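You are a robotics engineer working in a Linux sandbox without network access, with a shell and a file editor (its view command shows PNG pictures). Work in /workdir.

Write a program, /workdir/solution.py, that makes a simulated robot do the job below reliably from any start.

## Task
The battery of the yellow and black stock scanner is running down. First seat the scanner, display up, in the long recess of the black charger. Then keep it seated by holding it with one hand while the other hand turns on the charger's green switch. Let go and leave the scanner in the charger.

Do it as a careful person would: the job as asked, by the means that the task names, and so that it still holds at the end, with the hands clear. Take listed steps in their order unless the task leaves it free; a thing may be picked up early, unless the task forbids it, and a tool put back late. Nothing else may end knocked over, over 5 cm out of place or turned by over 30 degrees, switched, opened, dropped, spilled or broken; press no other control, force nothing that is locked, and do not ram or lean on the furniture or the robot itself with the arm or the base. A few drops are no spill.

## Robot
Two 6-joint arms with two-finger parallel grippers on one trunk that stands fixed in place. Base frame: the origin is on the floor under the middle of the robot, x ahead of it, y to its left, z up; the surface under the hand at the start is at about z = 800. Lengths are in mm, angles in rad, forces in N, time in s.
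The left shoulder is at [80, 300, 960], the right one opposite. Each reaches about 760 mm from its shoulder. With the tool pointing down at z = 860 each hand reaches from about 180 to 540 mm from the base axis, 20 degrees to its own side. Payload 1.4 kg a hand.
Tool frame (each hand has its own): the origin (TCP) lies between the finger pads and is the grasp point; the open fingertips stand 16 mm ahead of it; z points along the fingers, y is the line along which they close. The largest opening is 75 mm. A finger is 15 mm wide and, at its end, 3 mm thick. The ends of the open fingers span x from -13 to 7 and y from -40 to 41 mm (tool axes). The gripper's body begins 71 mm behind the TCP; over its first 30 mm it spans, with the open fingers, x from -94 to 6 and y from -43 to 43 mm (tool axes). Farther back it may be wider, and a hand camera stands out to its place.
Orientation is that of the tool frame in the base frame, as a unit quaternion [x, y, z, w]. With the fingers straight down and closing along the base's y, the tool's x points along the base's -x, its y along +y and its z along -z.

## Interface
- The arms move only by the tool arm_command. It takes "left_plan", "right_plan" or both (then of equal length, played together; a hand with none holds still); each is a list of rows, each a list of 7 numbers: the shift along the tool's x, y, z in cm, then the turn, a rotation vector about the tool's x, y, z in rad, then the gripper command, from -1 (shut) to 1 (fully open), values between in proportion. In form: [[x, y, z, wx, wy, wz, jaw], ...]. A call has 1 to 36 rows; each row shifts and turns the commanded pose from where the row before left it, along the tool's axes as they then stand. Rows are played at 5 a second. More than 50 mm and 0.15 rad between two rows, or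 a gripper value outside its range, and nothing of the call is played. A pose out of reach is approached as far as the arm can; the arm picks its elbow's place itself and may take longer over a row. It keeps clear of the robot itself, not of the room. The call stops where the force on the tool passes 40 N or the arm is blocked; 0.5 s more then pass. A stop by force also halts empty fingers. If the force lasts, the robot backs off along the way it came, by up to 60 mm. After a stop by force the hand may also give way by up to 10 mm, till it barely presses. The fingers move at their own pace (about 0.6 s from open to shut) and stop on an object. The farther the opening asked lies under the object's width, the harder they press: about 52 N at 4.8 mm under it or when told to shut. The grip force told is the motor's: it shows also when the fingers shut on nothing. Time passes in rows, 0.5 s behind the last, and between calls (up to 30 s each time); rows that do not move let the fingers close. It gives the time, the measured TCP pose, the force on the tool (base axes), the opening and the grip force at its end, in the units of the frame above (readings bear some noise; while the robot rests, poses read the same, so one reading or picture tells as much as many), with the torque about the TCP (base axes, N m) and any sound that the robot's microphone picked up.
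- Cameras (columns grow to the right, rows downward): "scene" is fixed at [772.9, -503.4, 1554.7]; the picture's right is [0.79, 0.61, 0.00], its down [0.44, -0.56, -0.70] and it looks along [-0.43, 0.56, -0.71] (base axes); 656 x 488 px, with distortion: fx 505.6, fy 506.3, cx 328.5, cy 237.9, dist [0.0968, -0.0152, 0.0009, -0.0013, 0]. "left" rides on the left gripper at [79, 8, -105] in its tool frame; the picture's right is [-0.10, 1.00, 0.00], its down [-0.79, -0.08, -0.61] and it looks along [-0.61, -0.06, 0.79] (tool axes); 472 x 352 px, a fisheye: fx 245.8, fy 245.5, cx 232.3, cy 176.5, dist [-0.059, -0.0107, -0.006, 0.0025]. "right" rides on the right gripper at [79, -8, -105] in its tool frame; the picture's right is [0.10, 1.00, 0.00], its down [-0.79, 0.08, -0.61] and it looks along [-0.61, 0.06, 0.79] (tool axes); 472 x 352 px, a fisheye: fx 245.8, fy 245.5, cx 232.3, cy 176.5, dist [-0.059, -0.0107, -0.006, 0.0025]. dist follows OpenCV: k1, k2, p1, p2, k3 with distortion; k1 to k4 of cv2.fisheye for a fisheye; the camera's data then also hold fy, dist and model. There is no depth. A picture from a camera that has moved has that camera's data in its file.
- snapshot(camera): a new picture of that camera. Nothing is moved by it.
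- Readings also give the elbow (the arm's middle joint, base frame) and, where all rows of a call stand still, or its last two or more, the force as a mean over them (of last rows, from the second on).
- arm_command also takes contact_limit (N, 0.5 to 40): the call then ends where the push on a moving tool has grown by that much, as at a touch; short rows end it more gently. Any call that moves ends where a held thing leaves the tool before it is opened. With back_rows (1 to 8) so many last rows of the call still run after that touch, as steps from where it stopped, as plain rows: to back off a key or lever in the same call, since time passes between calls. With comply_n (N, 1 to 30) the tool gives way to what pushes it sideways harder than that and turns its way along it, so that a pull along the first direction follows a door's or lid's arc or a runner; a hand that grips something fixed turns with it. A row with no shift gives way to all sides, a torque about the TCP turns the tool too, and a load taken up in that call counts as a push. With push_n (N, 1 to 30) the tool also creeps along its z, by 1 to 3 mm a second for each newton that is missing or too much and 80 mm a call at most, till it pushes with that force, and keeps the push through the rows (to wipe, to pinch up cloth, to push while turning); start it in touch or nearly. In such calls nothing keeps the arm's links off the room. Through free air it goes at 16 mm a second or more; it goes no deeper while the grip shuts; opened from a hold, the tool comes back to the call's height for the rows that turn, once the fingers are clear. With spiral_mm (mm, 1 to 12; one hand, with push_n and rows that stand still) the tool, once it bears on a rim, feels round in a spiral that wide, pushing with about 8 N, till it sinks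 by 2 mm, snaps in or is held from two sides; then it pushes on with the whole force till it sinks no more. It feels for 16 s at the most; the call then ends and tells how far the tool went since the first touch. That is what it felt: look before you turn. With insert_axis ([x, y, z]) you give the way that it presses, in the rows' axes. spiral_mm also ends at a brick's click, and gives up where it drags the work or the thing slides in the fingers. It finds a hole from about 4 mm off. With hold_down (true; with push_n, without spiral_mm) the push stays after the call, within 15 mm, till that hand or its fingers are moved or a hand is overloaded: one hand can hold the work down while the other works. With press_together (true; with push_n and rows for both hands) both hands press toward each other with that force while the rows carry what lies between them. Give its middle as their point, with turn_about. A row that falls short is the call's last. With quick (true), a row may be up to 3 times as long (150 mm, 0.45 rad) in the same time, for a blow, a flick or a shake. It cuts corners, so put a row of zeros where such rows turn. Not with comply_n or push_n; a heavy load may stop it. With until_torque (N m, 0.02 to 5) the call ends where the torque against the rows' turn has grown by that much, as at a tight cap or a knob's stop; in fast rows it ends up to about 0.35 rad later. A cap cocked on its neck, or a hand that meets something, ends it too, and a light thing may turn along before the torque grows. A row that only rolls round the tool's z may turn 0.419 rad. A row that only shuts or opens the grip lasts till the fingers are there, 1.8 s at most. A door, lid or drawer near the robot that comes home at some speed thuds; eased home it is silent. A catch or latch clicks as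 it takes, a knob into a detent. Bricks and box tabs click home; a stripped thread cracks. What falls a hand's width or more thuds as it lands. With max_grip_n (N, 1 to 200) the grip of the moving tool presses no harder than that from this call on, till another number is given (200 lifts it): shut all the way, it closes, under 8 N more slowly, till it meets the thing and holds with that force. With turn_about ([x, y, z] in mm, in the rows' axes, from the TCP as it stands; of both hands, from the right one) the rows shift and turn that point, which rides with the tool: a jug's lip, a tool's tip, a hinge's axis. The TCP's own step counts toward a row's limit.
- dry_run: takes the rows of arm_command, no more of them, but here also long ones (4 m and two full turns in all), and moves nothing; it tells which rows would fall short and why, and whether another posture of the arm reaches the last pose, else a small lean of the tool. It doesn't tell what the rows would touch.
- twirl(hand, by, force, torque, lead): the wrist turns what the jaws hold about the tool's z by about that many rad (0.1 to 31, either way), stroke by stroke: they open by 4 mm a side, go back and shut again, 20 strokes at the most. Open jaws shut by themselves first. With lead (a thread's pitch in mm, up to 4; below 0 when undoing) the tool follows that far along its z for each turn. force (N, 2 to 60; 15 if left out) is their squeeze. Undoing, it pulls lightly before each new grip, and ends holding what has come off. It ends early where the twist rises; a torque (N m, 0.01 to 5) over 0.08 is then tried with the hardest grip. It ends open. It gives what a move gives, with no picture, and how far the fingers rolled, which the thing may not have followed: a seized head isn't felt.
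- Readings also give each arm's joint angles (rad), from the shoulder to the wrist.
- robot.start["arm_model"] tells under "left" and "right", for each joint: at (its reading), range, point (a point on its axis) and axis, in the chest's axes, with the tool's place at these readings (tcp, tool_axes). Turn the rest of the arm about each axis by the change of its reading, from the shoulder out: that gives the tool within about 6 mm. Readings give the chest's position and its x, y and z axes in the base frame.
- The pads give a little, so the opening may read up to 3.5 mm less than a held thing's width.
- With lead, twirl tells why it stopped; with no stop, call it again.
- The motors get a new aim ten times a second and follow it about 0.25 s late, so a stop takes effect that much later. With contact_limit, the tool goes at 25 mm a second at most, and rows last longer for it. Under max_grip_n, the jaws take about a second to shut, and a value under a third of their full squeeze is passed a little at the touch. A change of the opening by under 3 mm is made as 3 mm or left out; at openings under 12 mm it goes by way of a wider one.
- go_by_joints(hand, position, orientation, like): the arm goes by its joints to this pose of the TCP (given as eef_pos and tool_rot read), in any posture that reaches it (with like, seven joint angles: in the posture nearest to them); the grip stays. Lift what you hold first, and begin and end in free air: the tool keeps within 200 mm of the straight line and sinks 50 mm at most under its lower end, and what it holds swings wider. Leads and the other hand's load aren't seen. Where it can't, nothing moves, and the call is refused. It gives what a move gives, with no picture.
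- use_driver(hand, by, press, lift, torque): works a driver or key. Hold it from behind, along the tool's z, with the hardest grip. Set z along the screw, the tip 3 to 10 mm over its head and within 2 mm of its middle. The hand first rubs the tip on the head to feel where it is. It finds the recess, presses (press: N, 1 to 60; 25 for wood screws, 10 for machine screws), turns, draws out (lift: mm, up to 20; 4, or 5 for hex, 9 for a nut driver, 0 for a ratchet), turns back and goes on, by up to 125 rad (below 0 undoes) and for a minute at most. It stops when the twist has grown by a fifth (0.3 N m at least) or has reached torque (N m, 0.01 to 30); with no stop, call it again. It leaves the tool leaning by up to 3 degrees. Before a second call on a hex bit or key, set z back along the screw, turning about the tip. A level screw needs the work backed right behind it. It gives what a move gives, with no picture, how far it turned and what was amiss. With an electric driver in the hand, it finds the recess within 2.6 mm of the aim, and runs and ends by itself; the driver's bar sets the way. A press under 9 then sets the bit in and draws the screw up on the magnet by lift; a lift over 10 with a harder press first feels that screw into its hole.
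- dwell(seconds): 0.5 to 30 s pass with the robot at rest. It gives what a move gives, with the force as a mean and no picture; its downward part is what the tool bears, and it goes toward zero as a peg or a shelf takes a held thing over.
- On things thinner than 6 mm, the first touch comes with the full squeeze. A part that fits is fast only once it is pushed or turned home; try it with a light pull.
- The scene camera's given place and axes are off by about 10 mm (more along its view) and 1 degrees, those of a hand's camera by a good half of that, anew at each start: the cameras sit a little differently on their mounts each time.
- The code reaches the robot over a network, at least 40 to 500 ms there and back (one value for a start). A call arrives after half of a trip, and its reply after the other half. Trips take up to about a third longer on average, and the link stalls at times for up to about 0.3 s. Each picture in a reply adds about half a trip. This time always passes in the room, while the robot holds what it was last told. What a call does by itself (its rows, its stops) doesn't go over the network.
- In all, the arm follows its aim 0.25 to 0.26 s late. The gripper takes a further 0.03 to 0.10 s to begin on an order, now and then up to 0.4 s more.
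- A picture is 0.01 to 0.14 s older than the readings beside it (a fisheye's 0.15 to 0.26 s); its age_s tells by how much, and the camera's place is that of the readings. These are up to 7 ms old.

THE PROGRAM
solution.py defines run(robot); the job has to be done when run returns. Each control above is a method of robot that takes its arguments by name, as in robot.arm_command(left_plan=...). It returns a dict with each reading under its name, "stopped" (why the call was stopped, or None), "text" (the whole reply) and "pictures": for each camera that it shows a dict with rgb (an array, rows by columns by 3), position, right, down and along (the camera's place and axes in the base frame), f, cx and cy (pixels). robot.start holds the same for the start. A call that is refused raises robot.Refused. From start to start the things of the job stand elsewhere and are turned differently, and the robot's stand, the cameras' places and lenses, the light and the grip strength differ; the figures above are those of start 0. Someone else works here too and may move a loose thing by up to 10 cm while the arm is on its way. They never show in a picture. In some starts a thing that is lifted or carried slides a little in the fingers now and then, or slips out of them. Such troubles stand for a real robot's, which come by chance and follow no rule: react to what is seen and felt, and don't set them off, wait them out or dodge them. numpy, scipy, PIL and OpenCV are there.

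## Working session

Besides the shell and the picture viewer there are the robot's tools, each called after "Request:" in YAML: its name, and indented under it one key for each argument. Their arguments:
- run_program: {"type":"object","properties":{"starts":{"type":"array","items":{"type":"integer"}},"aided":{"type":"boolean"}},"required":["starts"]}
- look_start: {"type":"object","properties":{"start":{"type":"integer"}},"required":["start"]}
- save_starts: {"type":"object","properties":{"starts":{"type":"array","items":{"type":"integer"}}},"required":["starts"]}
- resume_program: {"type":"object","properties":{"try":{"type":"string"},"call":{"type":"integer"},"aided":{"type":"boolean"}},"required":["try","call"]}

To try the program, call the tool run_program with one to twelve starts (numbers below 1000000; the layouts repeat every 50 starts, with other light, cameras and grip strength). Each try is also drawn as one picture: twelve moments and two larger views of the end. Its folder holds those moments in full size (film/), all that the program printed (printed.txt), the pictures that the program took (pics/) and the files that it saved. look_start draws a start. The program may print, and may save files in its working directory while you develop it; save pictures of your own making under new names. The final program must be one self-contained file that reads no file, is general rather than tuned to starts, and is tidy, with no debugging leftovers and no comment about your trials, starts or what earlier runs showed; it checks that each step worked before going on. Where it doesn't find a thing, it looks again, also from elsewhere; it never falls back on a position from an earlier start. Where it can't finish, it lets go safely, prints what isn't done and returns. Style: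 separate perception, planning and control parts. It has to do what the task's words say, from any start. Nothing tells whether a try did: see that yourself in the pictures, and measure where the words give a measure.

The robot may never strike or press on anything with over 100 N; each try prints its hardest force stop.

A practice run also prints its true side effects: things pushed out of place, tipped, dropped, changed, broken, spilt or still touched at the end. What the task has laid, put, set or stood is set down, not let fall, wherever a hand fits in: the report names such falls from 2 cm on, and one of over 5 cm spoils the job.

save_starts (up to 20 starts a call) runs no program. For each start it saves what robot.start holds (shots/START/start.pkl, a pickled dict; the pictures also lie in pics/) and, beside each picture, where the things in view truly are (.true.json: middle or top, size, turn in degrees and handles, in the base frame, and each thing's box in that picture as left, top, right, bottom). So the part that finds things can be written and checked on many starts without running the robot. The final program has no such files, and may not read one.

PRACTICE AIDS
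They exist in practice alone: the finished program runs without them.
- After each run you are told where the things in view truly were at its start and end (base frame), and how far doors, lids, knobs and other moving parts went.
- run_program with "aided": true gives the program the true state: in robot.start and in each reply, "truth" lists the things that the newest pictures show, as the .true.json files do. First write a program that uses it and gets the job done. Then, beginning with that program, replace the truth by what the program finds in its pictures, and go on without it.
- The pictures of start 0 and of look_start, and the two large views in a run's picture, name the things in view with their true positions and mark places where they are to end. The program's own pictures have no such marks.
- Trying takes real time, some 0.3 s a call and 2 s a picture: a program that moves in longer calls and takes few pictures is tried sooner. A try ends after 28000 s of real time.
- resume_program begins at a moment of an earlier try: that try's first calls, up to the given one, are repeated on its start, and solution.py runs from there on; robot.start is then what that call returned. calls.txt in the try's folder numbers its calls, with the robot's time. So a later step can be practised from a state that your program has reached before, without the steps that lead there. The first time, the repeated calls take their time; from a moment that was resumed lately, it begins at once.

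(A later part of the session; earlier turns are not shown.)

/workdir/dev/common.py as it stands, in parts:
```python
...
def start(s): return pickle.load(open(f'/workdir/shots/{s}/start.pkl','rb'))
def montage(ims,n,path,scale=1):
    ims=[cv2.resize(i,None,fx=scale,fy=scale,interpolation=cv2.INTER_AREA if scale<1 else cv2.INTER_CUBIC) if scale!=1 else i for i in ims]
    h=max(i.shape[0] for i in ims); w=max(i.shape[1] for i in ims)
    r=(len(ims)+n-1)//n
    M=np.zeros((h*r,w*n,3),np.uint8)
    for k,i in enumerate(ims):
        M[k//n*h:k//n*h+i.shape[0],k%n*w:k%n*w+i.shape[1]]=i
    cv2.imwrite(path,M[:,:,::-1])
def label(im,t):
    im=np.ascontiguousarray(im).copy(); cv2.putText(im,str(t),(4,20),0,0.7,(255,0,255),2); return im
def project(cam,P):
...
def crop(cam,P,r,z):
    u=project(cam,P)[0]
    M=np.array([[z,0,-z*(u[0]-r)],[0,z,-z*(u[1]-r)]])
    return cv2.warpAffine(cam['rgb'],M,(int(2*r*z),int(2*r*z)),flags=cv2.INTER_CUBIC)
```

View /workdir/view/a.png

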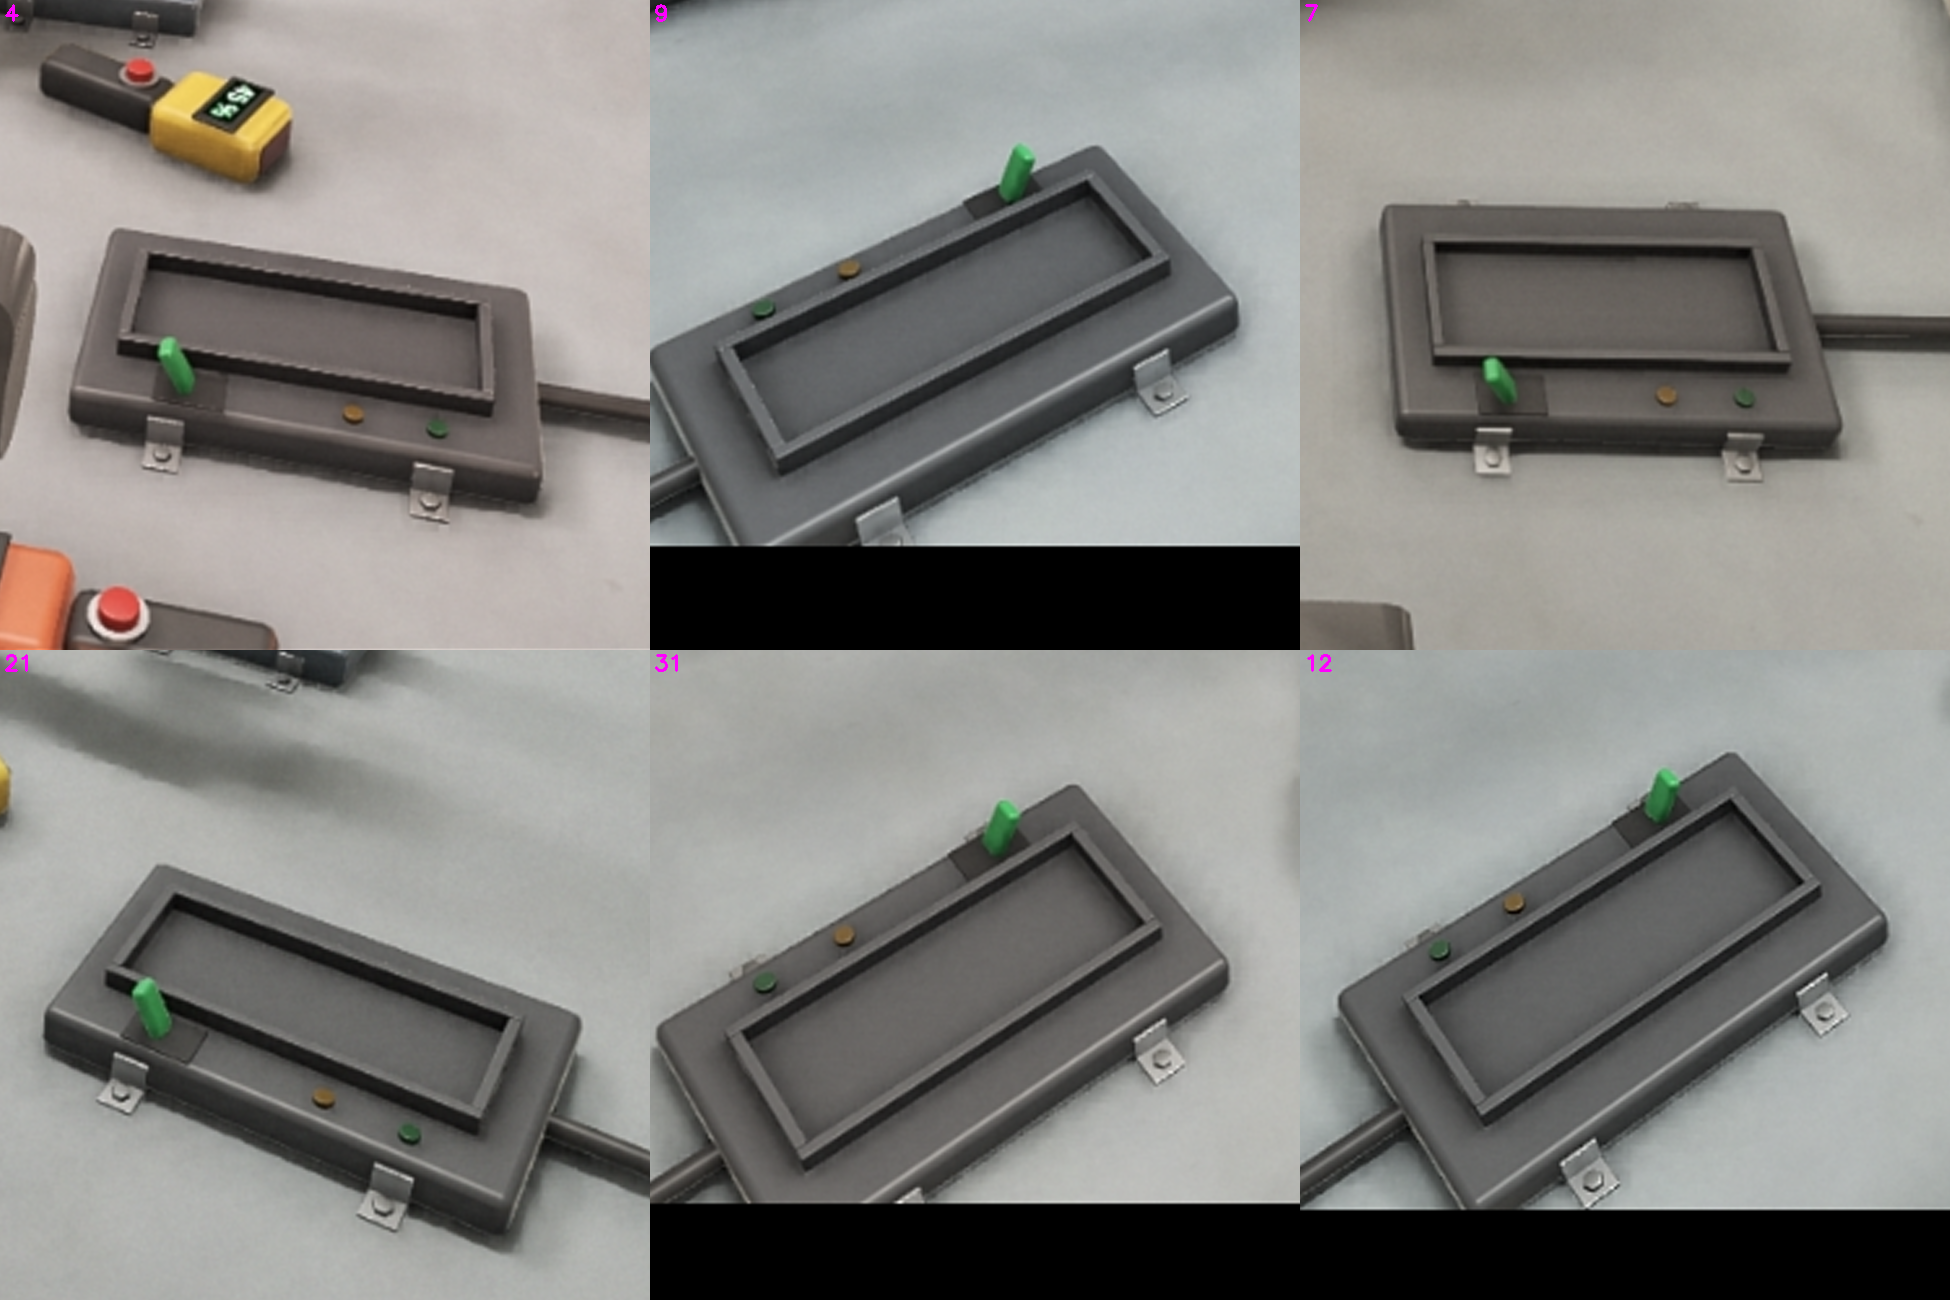

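View /workdir/view/b.png

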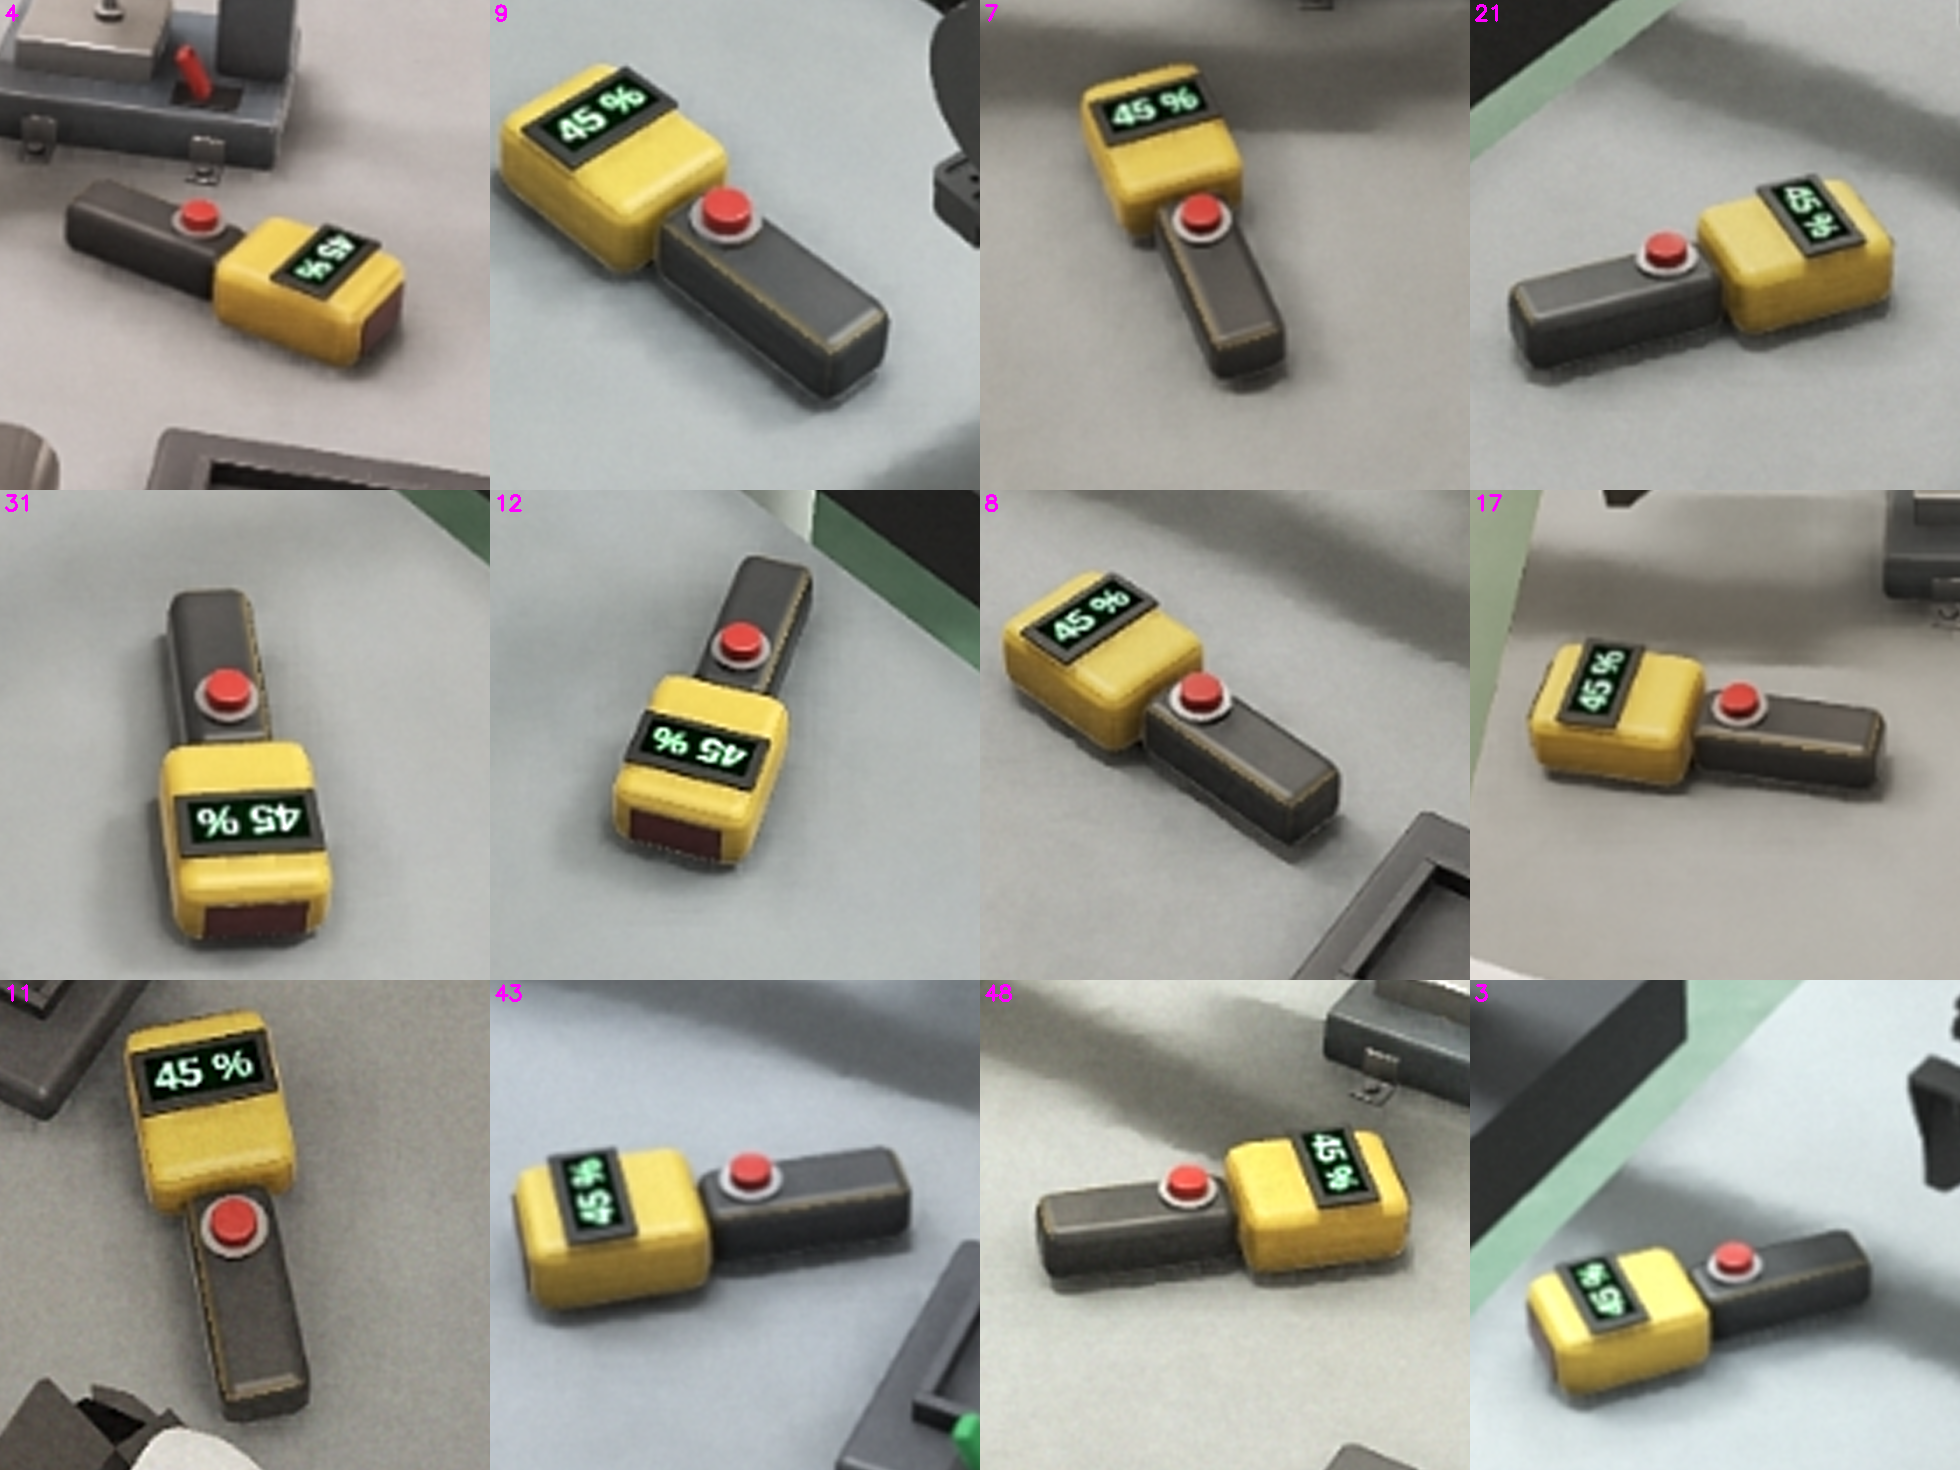

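View /workdir/view/c.png

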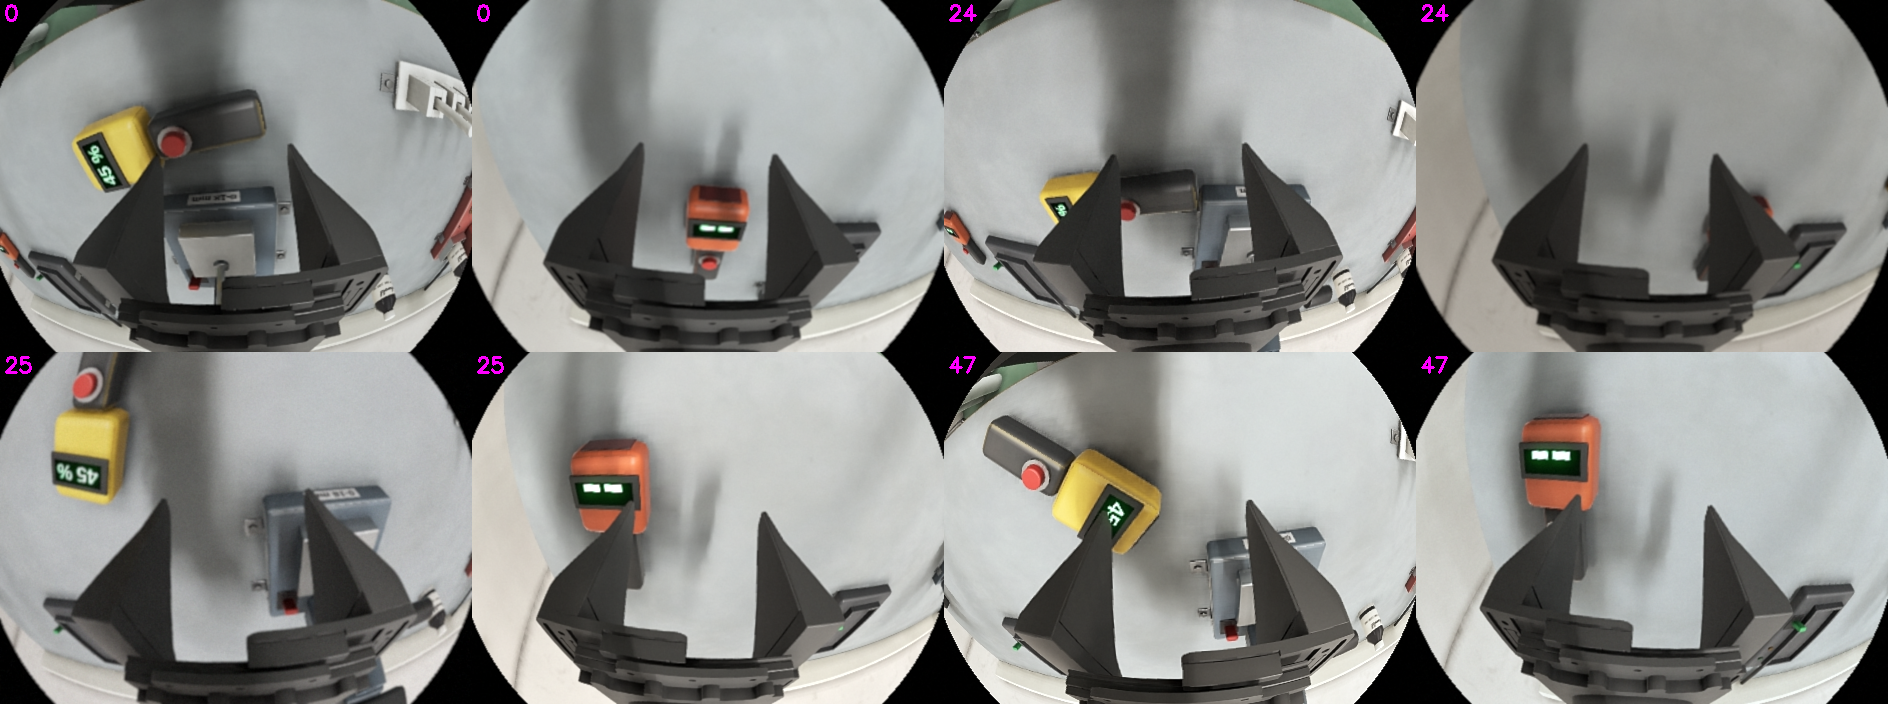

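```bash
cd /workdir/dev; cat > kin.py <<'E'
import numpy as np
from scipy.spatial.transform import Rotation as Rot
from scipy.optimize import least_squares
from common import start
class Arm:
    def __init__(s,S,side):
        m=S['arm_model'][side]; k=[0,1,3,4,5,6]
        s.at=np.array(m['at'])[k]; s.rng=np.array(m['range'])[k]
        s.pt=np.array(m['point'])[k]+np.array(S['chest position']); s.ax=np.array(m['axis'])[k]
        s.ax/=np.linalg.norm(s.ax,axis=1)[:,None]
        s.tcp=np.array(m['tcp'])+np.array(S['chest position']); s.R=Rot.from_matrix(np.array(m['tool_axes']).T).as_matrix()
    def fk(s,q):
        R=np.eye(3);t=np.zeros(3);pts=[]
        for i in range(6):
            pts.append(R@s.pt[i]+t)
            Ri=Rot.from_rotvec(s.ax[i]*(q[i]-s.at[i])).as_matrix()
            t=t+R@(s.pt[i]-Ri@s.pt[i]);R=R@Ri
        return R@s.tcp+t,R@s.R,np.array(pts)
    def ik(s,p,R,q0=None):
        def f(q):
            a,b,_=s.fk(q); return np.r_[a-p,200*Rot.from_matrix(b@R.T).as_rotvec()]
        q0=np.clip(s.at if q0 is None else q0,s.rng[:,0]+1e-3,s.rng[:,1]-1e-3)
        r=least_squares(f,q0,bounds=(s.rng[:,0],s.rng[:,1]))
        return r.x,np.linalg.norm(r.fun)
def tool(head,tilt):
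    # head: azimuth of tool -x when upright
    return Rot.from_euler('z',head,degrees=True).as_matrix()@Rot.from_euler('y',-tilt,degrees=True).as_matrix()@np.diag([-1.,1,-1])
if __name__=='__main__':
    S=start(0);A=Arm(S,'left')
    for c in [(688,-50),(638,-100),(688,0),(638,-50),(688,50),(638,0),(638,50)]:
        for g in (35,50,65):
            row=[]
            for t in (30,35,40,45,50,55,60):
                q,e=A.ik(np.array([c[0]-g,c[1],848.]),tool(0,t))
                row.append(f'{t}:{q[2]:.2f}' if e<1 else f'{t}:e{e:.0f}')
            print(c,g,row)
E
python3 kin.py
python3 -c "
from common import *
from scipy.spatial.transform import Rotation as Rot
ims=[]
for s,side in ((9,'right'),(4,'left'),(21,'left'),(7,'left'),(6,'right'),(16,'left')):
    S=start(s);cam=S['pictures']['scene'];p=np.array(S[side+'_eef_pos']);R=Rot.from_quat(S[side+'_tool_rot']).as_matrix()
    c=p+R@[0,0,-90];r=110;z=3
    im=crop(cam,c,r,z);u0=project(cam,c)[0]-r
    for P,col in ((p,(255,0,0)),(S['pictures'][side]['position'],(0,255,0)),(p+R@[-43.4,0,-166.7],(0,0,255)),(p+R@[0,0,-71],(255,255,0))):
        u=(project(cam,P)[0]-u0)*z; cv2.circle(im,tuple(int(a) for a in u),4,col,-1)
    ims.append(label(im,s))
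montage(ims,3,'../view/a.png')
"
```

```text
(688, -50) 35 ['30:e60', '35:e49', '40:e37', '45:e26', '50:e16', '55:e5', '60:0.57']
(688, -50) 50 ['30:e52', '35:e41', '40:e30', '45:e19', '50:e8', '55:0.48', '60:0.78']
(688, -50) 65 ['30:e44', '35:e33', '40:e22', '45:e11', '50:0.24', '55:0.73', '60:0.93']
(638, -100) 35 ['30:e54', '35:e43', '40:e33', '45:e22', '50:e12', '55:e2', '60:0.64']
(638, -100) 50 ['30:e46', '35:e36', '40:e26', '45:e15', '50:e5', '55:0.56', '60:0.81']
(638, -100) 65 ['30:e39', '35:e29', '40:e19', '45:e9', '50:0.41', '55:0.75', '60:0.93']
(688, 0) 35 ['30:e43', '35:e31', '40:e20', '45:e8', '50:0.52', '55:0.81', '60:0.99']
(688, 0) 50 ['30:e35', '35:e23', '40:e11', '45:0.27', '50:0.76', '55:0.96', '60:1.11']
(688, 0) 65 ['30:e27', '35:e15', '40:e4', '45:0.68', '50:0.92', '55:1.09', '60:1.22']
(638, -50) 35 ['30:e34', '35:e23', '40:e12', '45:e1', '50:0.72', '55:0.93', '60:1.08']
(638, -50) 50 ['30:e27', '35:e16', '40:e5', '45:0.63', '50:0.88', '55:1.05', '60:1.18']
(638, -50) 65 ['30:e19', '35:e8', '40:0.48', '45:0.81', '50:1.00', '55:1.15', '60:1.27']
(688, 50) 35 ['30:e28', '35:e16', '40:e4', '45:0.68', '50:0.93', '55:1.10', '60:1.23']
(688, 50) 50 ['30:e20', '35:e8', '40:0.57', '45:0.87', '50:1.06', '55:1.21', '60:1.33']
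(688, 50) 65 ['30:e12', '35:0.36', '40:0.80', '45:1.02', '50:1.18', '55:1.31', '60:1.43']
(638, 0) 35 ['30:e16', '35:e5', '40:0.65', '45:0.91', '50:1.09', '55:1.23', '60:1.34']
(638, 0) 50 ['30:e9', '35:0.51', '40:0.84', '45:1.04', '50:1.19', '55:1.32', '60:1.43']
(638, 0) 65 ['30:0.24', '35:0.75', '40:0.98', '45:1.15', '50:1.29', '55:1.40', '60:1.51']
(638, 50) 35 ['30:0.24', '35:0.77', '40:1.00', '45:1.17', '50:1.32', '55:1.44', '60:1.54']
(638, 50) 50 ['30:0.67', '35:0.93', '40:1.12', '45:1.28', '50:1.41', '55:1.52', '60:1.62']
(638, 50) 65 ['30:0.86', '35:1.07', '40:1.23', '45:1.37', '50:1.49', '55:1.60', '60:1.69']
```

View /workdir/view/a.png

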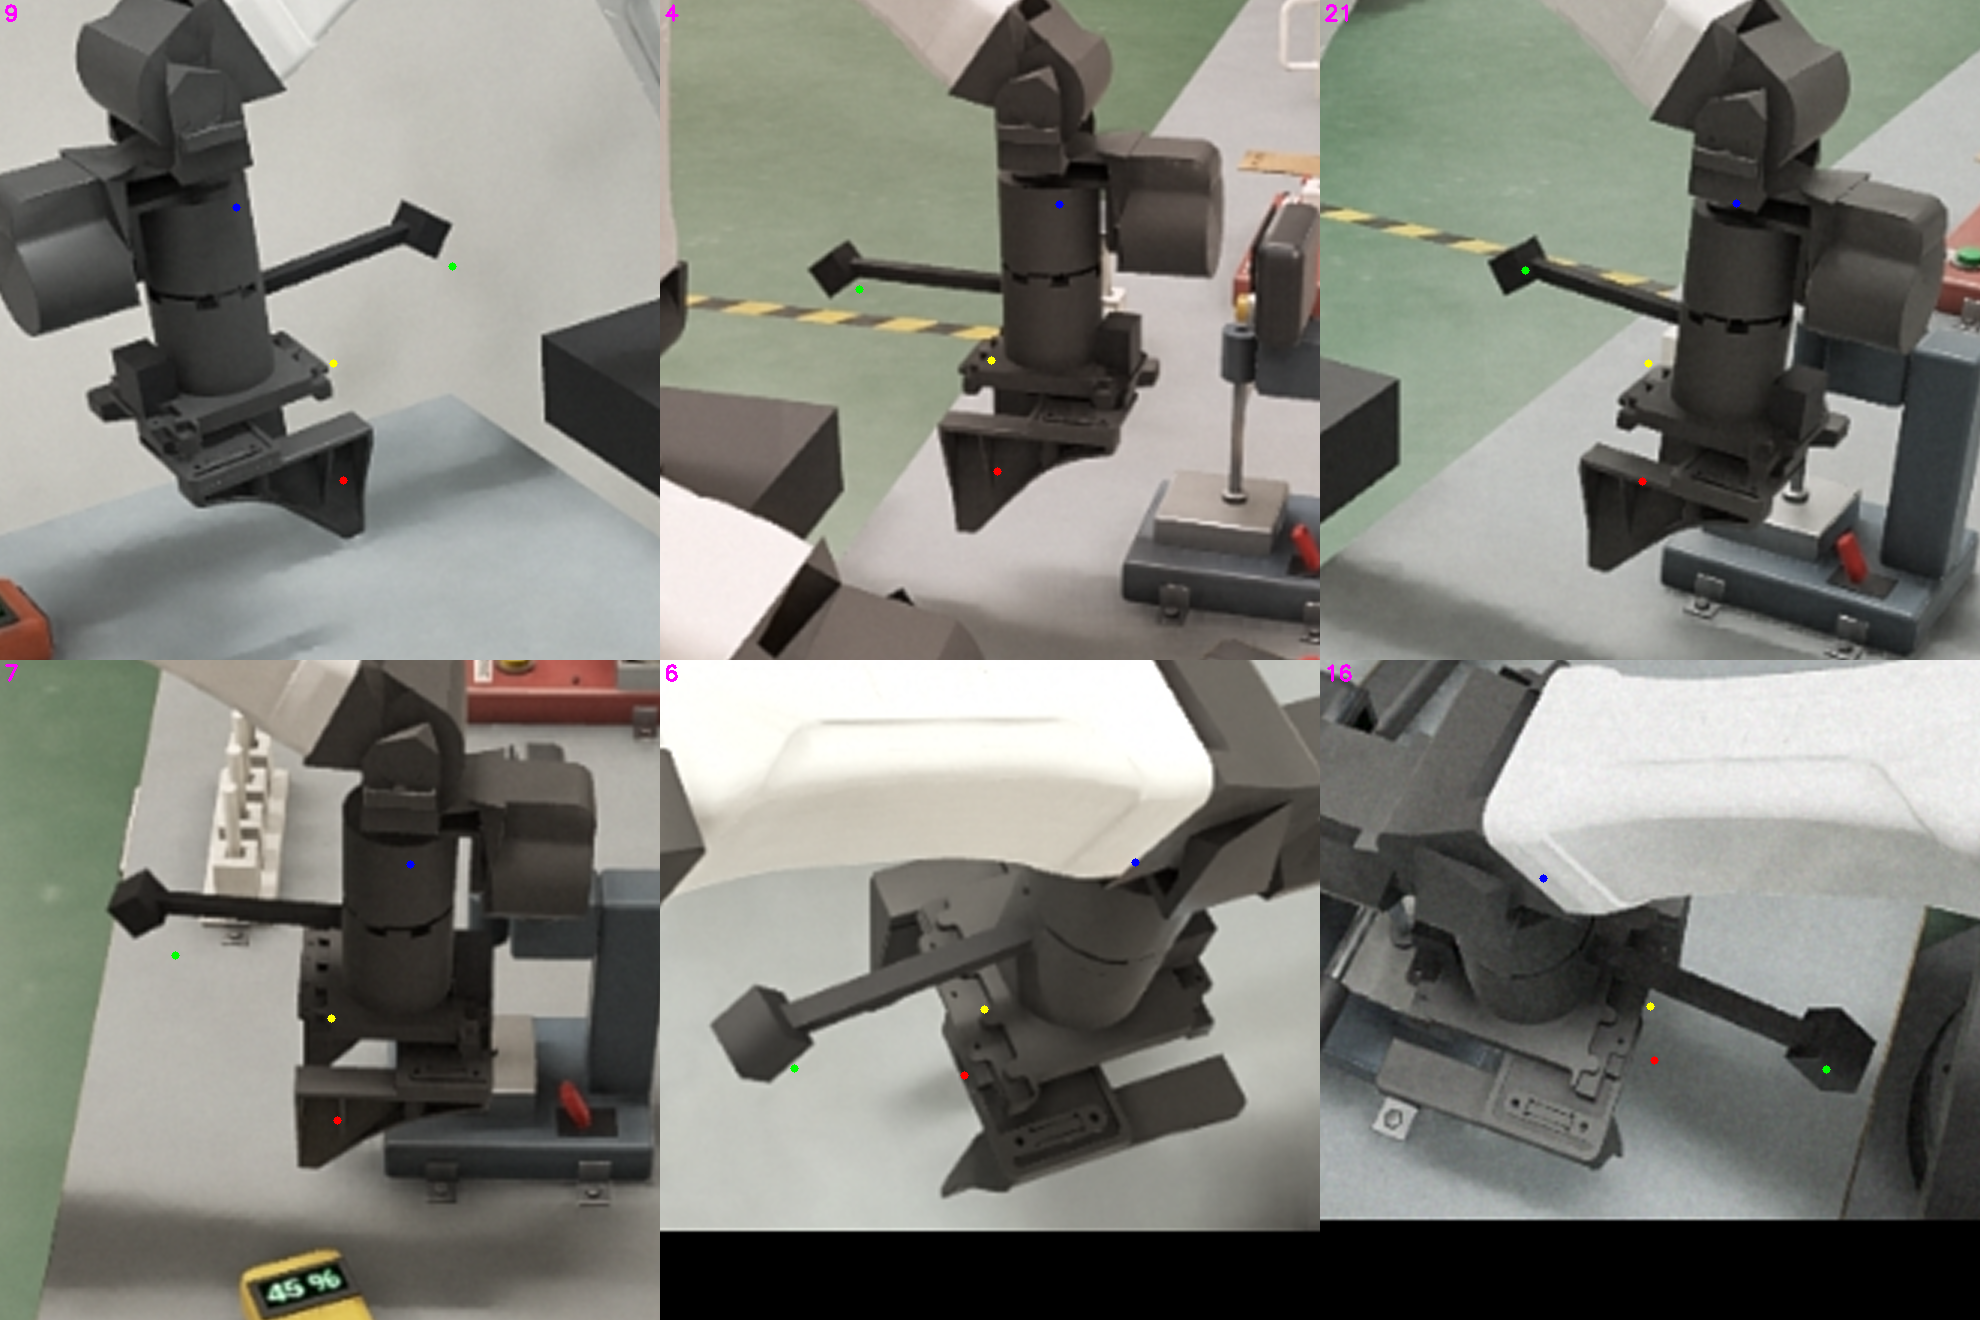

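```bash
cd /workdir; cat > dev/probe_base.py <<'E'
import pickle, time
import numpy as np
from scipy.spatial.transform import Rotation as Rot
def tool(head,tilt):
    return Rot.from_euler('z',head,degrees=True).as_matrix()@Rot.from_euler('y',-tilt,degrees=True).as_matrix()@np.diag([-1.,1,-1])
class P:
    def __init__(s,robot):
        s.r=robot; s.last=dict(robot.start); s.log=[robot.start]; s.jaw={'left':1,'right':1}
    def pose(s,h): return np.array(s.last[h+'_eef_pos']),Rot.from_quat(s.last[h+'_tool_rot']).as_matrix()
    def rows(s,h,p1,R1,step=30,ang=0.12,hold=0):
        p0,R0=s.pose(h); w=Rot.from_matrix(R0.T@R1).as_rotvec(); d=np.array(p1)-p0
        n=int(max(1,np.ceil(np.linalg.norm(d)/step),np.ceil(np.linalg.norm(w)/ang)))
        return [list((R0@Rot.from_rotvec(w*i/n).as_matrix()).T@d/n/10)+list(w/n)+[s.jaw[h]] for i in range(n)]+[[0]*6+[s.jaw[h]]]*hold
    def call(s,name,**k):
        t=time.time(); r=getattr(s.r,name)(**k)
        s.last.update(r); s.log.append(r); s.r_=r
        print('CALL',len(s.log)-1,name,'stopped',r.get('stopped'),'pics',list(r.get('pictures',{}) or {}),'t',r.get('t'),'real',round(time.time()-t,1))
        return r
    def go(s,h,p,R,step=30,hold=0,**k):
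        r=s.call('arm_command',**{h+'_plan':[[float(a) for a in x] for x in s.rows(h,p,R,step,hold=hold)]},**k)
        a,b=s.pose(h); print('   ',h,'err',np.round(a-p,1),np.round(np.degrees(Rot.from_matrix(b@R.T).as_rotvec()),1),'F',r[h+'_ft_force'],'q',r[h+'_joint angles'])
        return r
    def grip(s,h,j,n=1,**k):
        s.jaw[h]=j; r=s.call('arm_command',**{h+'_plan':[[0]*6+[j]]*n},**k); print('   open',r[h+'_opening'],r[h+'_grasp_force'],r[h+'_eef_pos']); return r
    def save(s): pickle.dump(s.log,open('log.pkl','wb'))
    def true(s,name):
        for r in s.log[::-1]:
            for t in r.get('truth') or []:
                if t['name']==name: return t
E
cat dev/probe_base.py > solution.py; cat >> solution.py <<'E'
def run(robot):
    p=P(robot)
    try:
        print([a for a in dir(robot) if not a.startswith('_')]); print(robot.start.keys()); print(robot.start.get('truth'))
        a,R=p.pose('left')
        r=p.go('left',a+[-20,-40,70],tool(0,0)); print(r['text']); print(r.keys())
        p.grip('left',1); p.grip('left',1)
        p.go('left',a+[-20,-40,70],tool(0,0))
        p.go('left',a+[-20,-40,70],tool(0,0))
        r=p.call('dry_run',left_plan=[[0,0,-1,0,0,0,1],[-50,0,0,0,0,0,1]]); print(r)
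        r=p.call('snapshot',camera='scene'); print(r['text'],r.keys())
        p.go('left',[340,100,930],tool(30,25))
        p.go('left',[340,32,900],tool(0,0))
        p.go('left',[340,32,880],tool(5,25))
        p.go('left',[340,60,900],tool(-70,10))
        p.go('left',[520,0,930],tool(0,35))
        p.go('left',[570,0,890],tool(0,50))
        p.go('right',[520,-130,930],tool(50,25))
        p.go('right',[560,-110,890],tool(60,40))
        p.grip('right',0.0); p.grip('right',-1)
        p.grip('left',-0.1)
        p.call('snapshot',camera='scene')
    finally: p.save()
E
```

```text
(no output)
```

Request:
run_program:
  starts: [12]
  aided: true

```text
start 12: the program ran to its end; ended at 23 s after 19 calls; force stops 0; side effects: none; picture: runs/004_start12/film.png
truly, at the start (base frame, mm): stock scanner middle [306.0, -40.0, 818.0], turned -58.0 degrees; scanner cradle top [638.0, 0.0, 825.0], turned -90.0 degrees; scanner charger power switch middle [577.0, -55.0, 839.0], turned to -0.0 degrees (shut 0.0, open 56.0); infrared thermometer middle [440.0, -370.0, 818.0], turned 90.0 degrees; infrared thermometer measure button middle [455.0, -370.0, 836.0], slid to -0.0 (shut 0.0, open 4.0); thickness gauge lifting knob middle [445.0, 420.0, 908.0], slid to -0.0 (shut 0.0, open 18.0); thickness gauge zero button middle [451.0, 356.0, 988.0], slid to -0.0 (shut 0.0, open 4.0); thickness gauge power switch middle [497.0, 340.0, 844.0], turned to -0.0 degrees (shut 0.0, open 56.0); stock scanner scan button middle [293.0, -48.0, 836.0], slid to -0.0 (shut 0.0, open 4.0); mixing bench third drawer middle [375.0, -67.0, 691.0], slid to 0.0 (shut 0.0, open 330.0)
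truly, at the end (base frame, mm): stock scanner middle [306.0, -40.0, 818.0], turned -58.0 degrees; scanner cradle top [638.0, 0.0, 825.0], turned -90.0 degrees; scanner charger power switch middle [577.0, -55.0, 839.0], turned to -0.0 degrees (shut 0.0, open 56.0); mixing bench third drawer middle [375.0, -67.0, 691.0], slid to 0.0 (shut 0.0, open 330.0); stock scanner scan button middle [293.0, -48.0, 836.0], slid to -0.0 (shut 0.0, open 4.0); infrared thermometer measure button middle [455.0, -370.0, 836.0], slid to -0.0 (shut 0.0, open 4.0); infrared thermometer middle [440.0, -370.0, 818.0], turned 90.0 degrees; thickness gauge power switch middle [497.0, 340.0, 844.0], turned to -0.0 degrees (shut 0.0, open 56.0); thickness gauge zero button middle [451.0, 356.0, 988.0], slid to -0.0 (shut 0.0, open 4.0); thickness gauge lifting knob middle [445.0, 420.0, 908.0], slid to -0.0 (shut 0.0, open 18.0)
truly, parts that move: scanner charger power switch turns from 0 (shut) to 56 (open) degrees: -0 at the start, -0 to -0 on the way, -0 at the end; infrared thermometer measure button slides from 0 (shut) to 4 (open) mm: -0 at the start, -0 to -0 on the way, -0 at the end; thickness gauge lifting knob slides from 0 (shut) to 18 (open) mm: -0 at the start, -0 to -0 on the way, -0 at the end; thickness gauge zero button slides from 0 (shut) to 4 (open) mm: -0 at the start, -0 to -0 on the way, -0 at the end; thickness gauge power switch turns from 0 (shut) to 56 (open) degrees: -0 at the start, -0 to -0 on the way, -0 at the end; stock scanner scan button slides from 0 (shut) to 4 (open) mm: -0 at the start, -0 to -0 on the way, -0 at the end; mixing bench third drawer slides from 0 (shut) to 330 (open) mm: 0 at the start, 0 to 0 on the way, 0 at the end
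[0.0, 18.0]}, {'name': 'thickness gauge power switch', 'centre': [497.0, 340.0, 844.0], 'handles': [[494.0, 340.0, 851.0]], 'moves': 'turns', 'axis': [0.0, 1.0, 0.0], 'pivot': [505.0, 340.0, 830.0], 'now': -0.0, 'shut_open': [0.0, 56.0]}, {'name': 'stock scanner scan button', 'centre': [293.0, -48.0, 836.0], 'handles': [[293.0, -48.0, 841.0]], 'moves': 'slides', 'axis': [0.0, 0.0, -1.0], 'now': -0.0, 'shut_open': [0.0, 4.0]}, {'name': 'mixing bench third drawer', 'centre': [375.0, -67.0, 691.0], 'handles': [[173.0, -67.0, 710.0]], 'moves': 'slides', 'axis': [-1.0, 0.0, 0.0], 'now': 0.0, 'shut_open': [0.0, 330.0]}], 'pictures': {}}
CALL 7 snapshot stopped None pics ['scene'] t None real 0.6
taken dict_keys(['stopped', 'text', 'taken', 'truth', 'pictures'])
CALL 8 arm_command stopped None pics [] t 6.5 real 2.0
    left err [-3.1  4.   4.3] [ 0.2 -0.2 -0.5] F [-2.9, 3.1, -1.7] q [0.702, 0.18, 0.0, 1.803, 0.998, 1.983, 1.182]
CALL 9 arm_command stopped None pics [] t 8.4 real 2.3
    left err [ 3.6 -2.7  0.8] [ 0.  -0.6  0.5] F [-9.2, 5.7, -1.7] q [0.693, 0.618, 0.0, 1.328, 1.189, 1.578, 0.7]
CALL 10 arm_command stopped None pics [] t 9.8 real 1.7
    left err [ 0.  -1.7 -4.2] [ 0.4  0.9 -0.4] F [4.1, -4.9, 0.2] q [0.826, 0.374, 0.0, 1.796, 0.707, 1.902, 0.857]
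CALL 11 arm_command stopped None pics [] t 12.8 real 3.5
    left err [-1.7  0.2  3.8] [-0.3 -0.8  0.6] F [-4.8, 3.3, -1.0] q [0.731, 0.386, 0.0, 1.651, 0.935, 1.494, -0.475]
CALL 12 arm_command stopped None pics [] t 15.6 real 3.1
    left err [-0.4 -4.3  3.1] [-0.3  0.3 -1.2] F [-10.3, 8.7, -3.3] q [0.646, 0.829, 0.0, 0.901, 0.899, 1.908, 0.539]
CALL 13 arm_command stopped None pics [] t 16.8 real 1.6
    left err [ 2.4 -1.5 -2.9] [-0.7  0.1  0.6] F [2.5, -3.1, 2.4] q [0.628, 0.829, 0.0, 1.211, 0.335, 2.039, 0.452]
CALL 14 arm_command stopped None pics [] t 19.0 real 2.2
    right err [-2.5 -0.8  3.6] [-0.1 -0.3 -0.8] F [-8.7, -2.2, -2.4] q [0.325, 0.654, 0.0, 1.148, 0.951, 1.358, -0.494]
CALL 15 arm_command stopped None pics [] t 20.2 real 1.3
    right err [2.  3.4 4.7] [-0.  -0.2  0.4] F [-2.9, 0.6, 0.5] q [0.272, 0.733, 0.0, 1.248, 0.621, 1.101, -0.653]
CALL 16 arm_command stopped None pics [] t 21.2 real 1.0
   open 38.0 0.0 [562.4, -106.4, 894.4]
CALL 17 arm_command stopped None pics [] t 22.2 real 1.4
   open 0.0 41.0 [562.5, -106.7, 894.3]
CALL 18 arm_command stopped None pics [] t 23.2 real 1.1
   open 34.1 0.1 [571.6, 0.1, 884.3]
CALL 19 snapshot stopped None pics ['scene'] t None real 0.6
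```

```bash
cd /workdir; ls runs/004_start12 runs/004_start12/*/; cut -c1-900 runs/004_start12/printed.txt | head -60; cat runs/004_start12/calls.txt | cut -c1-200 | head
```

```text
runs/004_start12:
calls.txt
film
film.png
log.pkl
pics
printed.txt
solution.py

runs/004_start12/film/:
00_0s.png
01_5s.png
02_5s.png
03_10s.png
04_10s.png
05_16s.png
06_16s.png
07_21s.png
08_21s.png
09_23s.png
10_23s.png
11_23s.png

runs/004_start12/pics/:
000_left.json
000_left.png
000_right.json
000_right.png
000_scene.json
000_scene.png
007_scene.json
007_scene.png
022_scene.json
022_scene.png
['Refused', 'start']
dict_keys(['stopped', 'text', 't', 'left_eef_pos', 'left_tool_rot', 'left_ft_force', 'left_ft_torque', 'left_opening', 'left_grasp_force', 'left_joint angles', 'left_elbow', 'right_eef_pos', 'right_tool_rot', 'right_ft_force', 'right_ft_torque', 'right_opening', 'right_grasp_force', 'right_joint angles', 'right_elbow', 'chest position', 'chest axes', 'truth', 'pictures', 'arm_model'])
[{'name': 'stock scanner', 'centre': [306.0, -40.0, 818.0], 'size': [60.0, 165.0, 36.0], 'yaw': -58.0, 'tilt': 0, 'foot_top_z': [800.0, 836.0]}, {'name': 'scanner cradle', 'top': [638.0, 0.0, 825.0], 'size': [66.0, 174.0], 'yaw': -90.0}, {'name': 'scanner charger power switch', 'centre': [577.0, -55.0, 839.0], 'handles': [[574.0, -55.0, 846.0]], 'moves': 'turns', 'axis': [0.0, 1.0, 0.0], 'pivot': [585.0, -55.0, 825.0], 'now': -0.0, 'shut_open': [0.0, 56.0]}, {'name': 'infrared thermometer', 'centre': [440.0, -370.0, 818.0], 'size': [60.0, 165.0, 36.0], 'yaw': 90.0, 'tilt': 0, 'foot_top_z': [800.0, 836.0]}, {'name': 'infrared thermometer measure button', 'centre': [455.0, -370.0, 836.0], 'handles': [[455.0, -370.0, 841.0]], 'moves': 'slides', 'axis': [0.0, 0.0, -1.0], 'now': -0.0, 'shut_open': [0.0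, 4.0]}, {'name': 'thickness gauge lifting knob', 'centre': [445.0, 420.0, 908.0], 'handles'
CALL 1 arm_command stopped None pics [] t 1.2 real 1.4
    left err [-1.9  0.7 -5.9] [-0.2  1.  -0.3] F [-0.6, 1.5, -2.8] q [0.141, 0.019, 0.0, 1.929, 1.21, 1.566, 0.136]
t: 1.2
left_eef_pos: [284.2, 261.0, 949.7]
left_tool_rot: [0.003, 1.0, -0.002, -0.009]
left_ft_force: [-0.6, 1.5, -2.8]
left_ft_torque: [-0.05, -0.06, -0.03]
left_opening: 74.9
left_grasp_force: 0.1
left_joint angles: [0.141, 0.019, 0.0, 1.929, 1.21, 1.566, 0.136]
left_elbow: [84.9, 296.1, 1223.8]
right_eef_pos: [398.5, -298.4, 884.9]
right_tool_rot: [-0.004, 1.0, 0.003, 0.004]
right_ft_force: [0.3, 0.0, 0.3]
right_ft_torque: [0.03, -0.02, 0.0]
right_opening: 74.9
right_grasp_force: 0.1
right_joint angles: [0.002, 0.466, 0.0, 1.628, 1.04, 1.564, -0.005]
right_elbow: [198.8, -300.0, 1196.0]
left joints allow a turn about the tool's z of: [2.269, -1.92]
chest position: [0.1, -0.1, 960.0]
chest axes: [[1.0, 0.0, 0.0], [0.0, 1.0, 0.0], [0.0, 0.0, 1.0]]
dict_keys(['stopped', 'text', 't', 'left_eef_pos', 'left_tool_rot', 'left_ft_force', 'left_ft_torque', 'left_opening', 'left_grasp_force', 'left_joint angles', 'left_elbow', 'right_eef_pos', 'right_tool_rot', 'right_ft_force', 'right_ft_torque', 'right_opening', 'right_grasp_force', 'right_joint angles', 'right_elbow', "left joints allow a turn about the tool's z of", 'chest position', 'chest axes', 'truth', 'pictures'])
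CALL 2 arm_command stopped None pics [] t 2.0 real 0.8
   open 74.9 0.1 [284.3, 261.0, 949.7]
CALL 3 arm_command stopped None pics [] t 2.8 real 0.8
   open 74.9 0.0 [284.3, 261.0, 949.7]
CALL 4 arm_command stopped None pics [] t 3.5 real 0.9
    left err [ 0.7 -0.1  0.7] [ 0.1 -0.3  0.2] F [1.5, -0.7, -1.6] q [0.147, 0.007, 0.0, 1.911, 1.218, 1.574, 0.152]
CALL 5 arm_command stopped None pics [] t 4.3 real 0.9
    left err [0.5 0.  0.7] [-0.1 -0.2  0.5] F [1.1, -0.3, -2.2] q [0.145, 0.007, 0.0, 1.913, 1.22, 1.569, 0.15]
CALL 6 dry_run stopped None pics [] t None real 0.4
{'stopped': None, 'text': 'left hand would fall short: row 2 (row 2: joint 4 at its end (1 is at the shoulder); short by 329.0 mm and 0.0 rad; no clear posture reaches the last pose from here)', 'left hand would fall short': 'row 2 (row 2: joint 4 at its end (1 is at the shoulder); short by 329.0 mm and 0.0 rad; no clear posture reaches the last pose from here)', 'truth': [{'name': 'stock scanner', 'centre': [306.0, -40.0, 818.0], 'size': [60.0, 165.0, 36.0], 'yaw': -58.0, 'tilt': 0, 'foot_top_z': [800.0, 836.0]}, {'name': 'scanner cradle', 'top': [638.0, 0.0, 825.0], 'size': [66.0, 174.0], 'yaw': -90.0}, {'name': 'scanner charger power switch', 'centre': [577.0, -55.0, 839.0], 'handles': [[574.0, -55.0, 846.0]], 'moves': 'turns', 'axis': [0.0, 1.0, 0.0], 'pivot': [585.0, -55.0, 825.0], 'now': -0.0, 'shut_open': [0.0, 56.0]}, {'name': 'infrared thermometer', 'centre': [440.0, -370.0, 818
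CALL 7 snapshot stopped None pics ['scene'] t None real 0.6
taken dict_keys(['stopped', 'text', 'taken', 'truth', 'pictures'])
CALL 8 arm_command stopped None pics [] t 6.5 real 2.0
    left err [-3.1  4.   4.3] [ 0.2 -0.2 -0.5] F [-2.9, 3.1, -1.7] q [0.702, 0.18, 0.0, 1.803, 0.998, 1.983, 1.182]
CALL 9 arm_command stopped None pics [] t 8.4 real 2.3
    left err [ 3.6 -2.7  0.8] [ 0.  -0.6  0.5] F [-9.2, 5.7, -1.7] q [0.693, 0.618, 0.0, 1.328, 1.189, 1.578, 0.7]
CALL 10 arm_command stopped None pics [] t 9.8 real 1.7
    left err [ 0.  -1.7 -4.2] [ 0.4  0.9 -0.4] F [4.1, -4.9, 0.2] q [0.826, 0.374, 0.0, 1.796, 0.707, 1.902, 0.857]
CALL 11 arm_command stopped None pics [] t 12.8 real 3.5
    left err [-1.7  0.2  3.8] [-0.3 -0.8  0.6] F [-4.8, 3.3, -1.0] q [0.731, 0.386, 0.0, 1.651, 0.935, 1.494, -0.475]
CALL 12 arm_command stopped None pics [] t 15.6 real 3.1
    left err [-0.4 -4.3  3.1] [-0.3  0.3 -1.2] F [-10.3, 8.7, -3.3] q [0.646, 0.829, 0.0, 0.901, 0.899, 1.908, 0.539]
CALL 13 arm_command stopped None pics [] t 16.8 real 1.6
    left err [ 2.4 -1.5 -2.9] [-0.7  0.1  0.6] F [2.5, -3.1, 2.4] q [0.628, 0.829, 0.0, 1.211, 0.335, 2.039, 0.452]
CALL 14 arm_command stopped None pics [] t 19.0 real 2.2
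    right err [-2.5 -0.8  3.6] [-0.1 -0.3 -0.8] F [-8.7, -2.2, -2.4] q [0.325, 0.654, 0.0, 1.148, 0.951, 1.358, -0.494]
CALL 15 arm_command stopped None pics [] t 20.2 real 1.3
    right err [2.  3.4 4.7] [-0.  -0.2  0.4] F [-2.9, 0.6, 0.5] q [0.272, 0.733, 0.0, 1.248, 0.621, 1.101, -0.653]
CALL 16 arm_command stopped None pics [] t 21.2 real 1.0
   open 38.0 0.0 [562.4, -106.4, 894.4]
CALL 17 arm_command stopped None pics [] t 22.2 real 1.4
   open 0.0 41.0 [562.5, -106.7, 894.3]
CALL 18 arm_command stopped None pics [] t 23.2 real 1.1
   open 34.1 0.1 [571.6, 0.1, 884.3]
1 1.2 s arm_command
2 2.0 s arm_command
3 2.8 s arm_command
4 3.5 s arm_command
5 4.3 s arm_command
6 4.6 s dry_run
7 4.7 s snapshot
8 6.5 s arm_command
9 8.4 s arm_command
10 9.8 s arm_command
```

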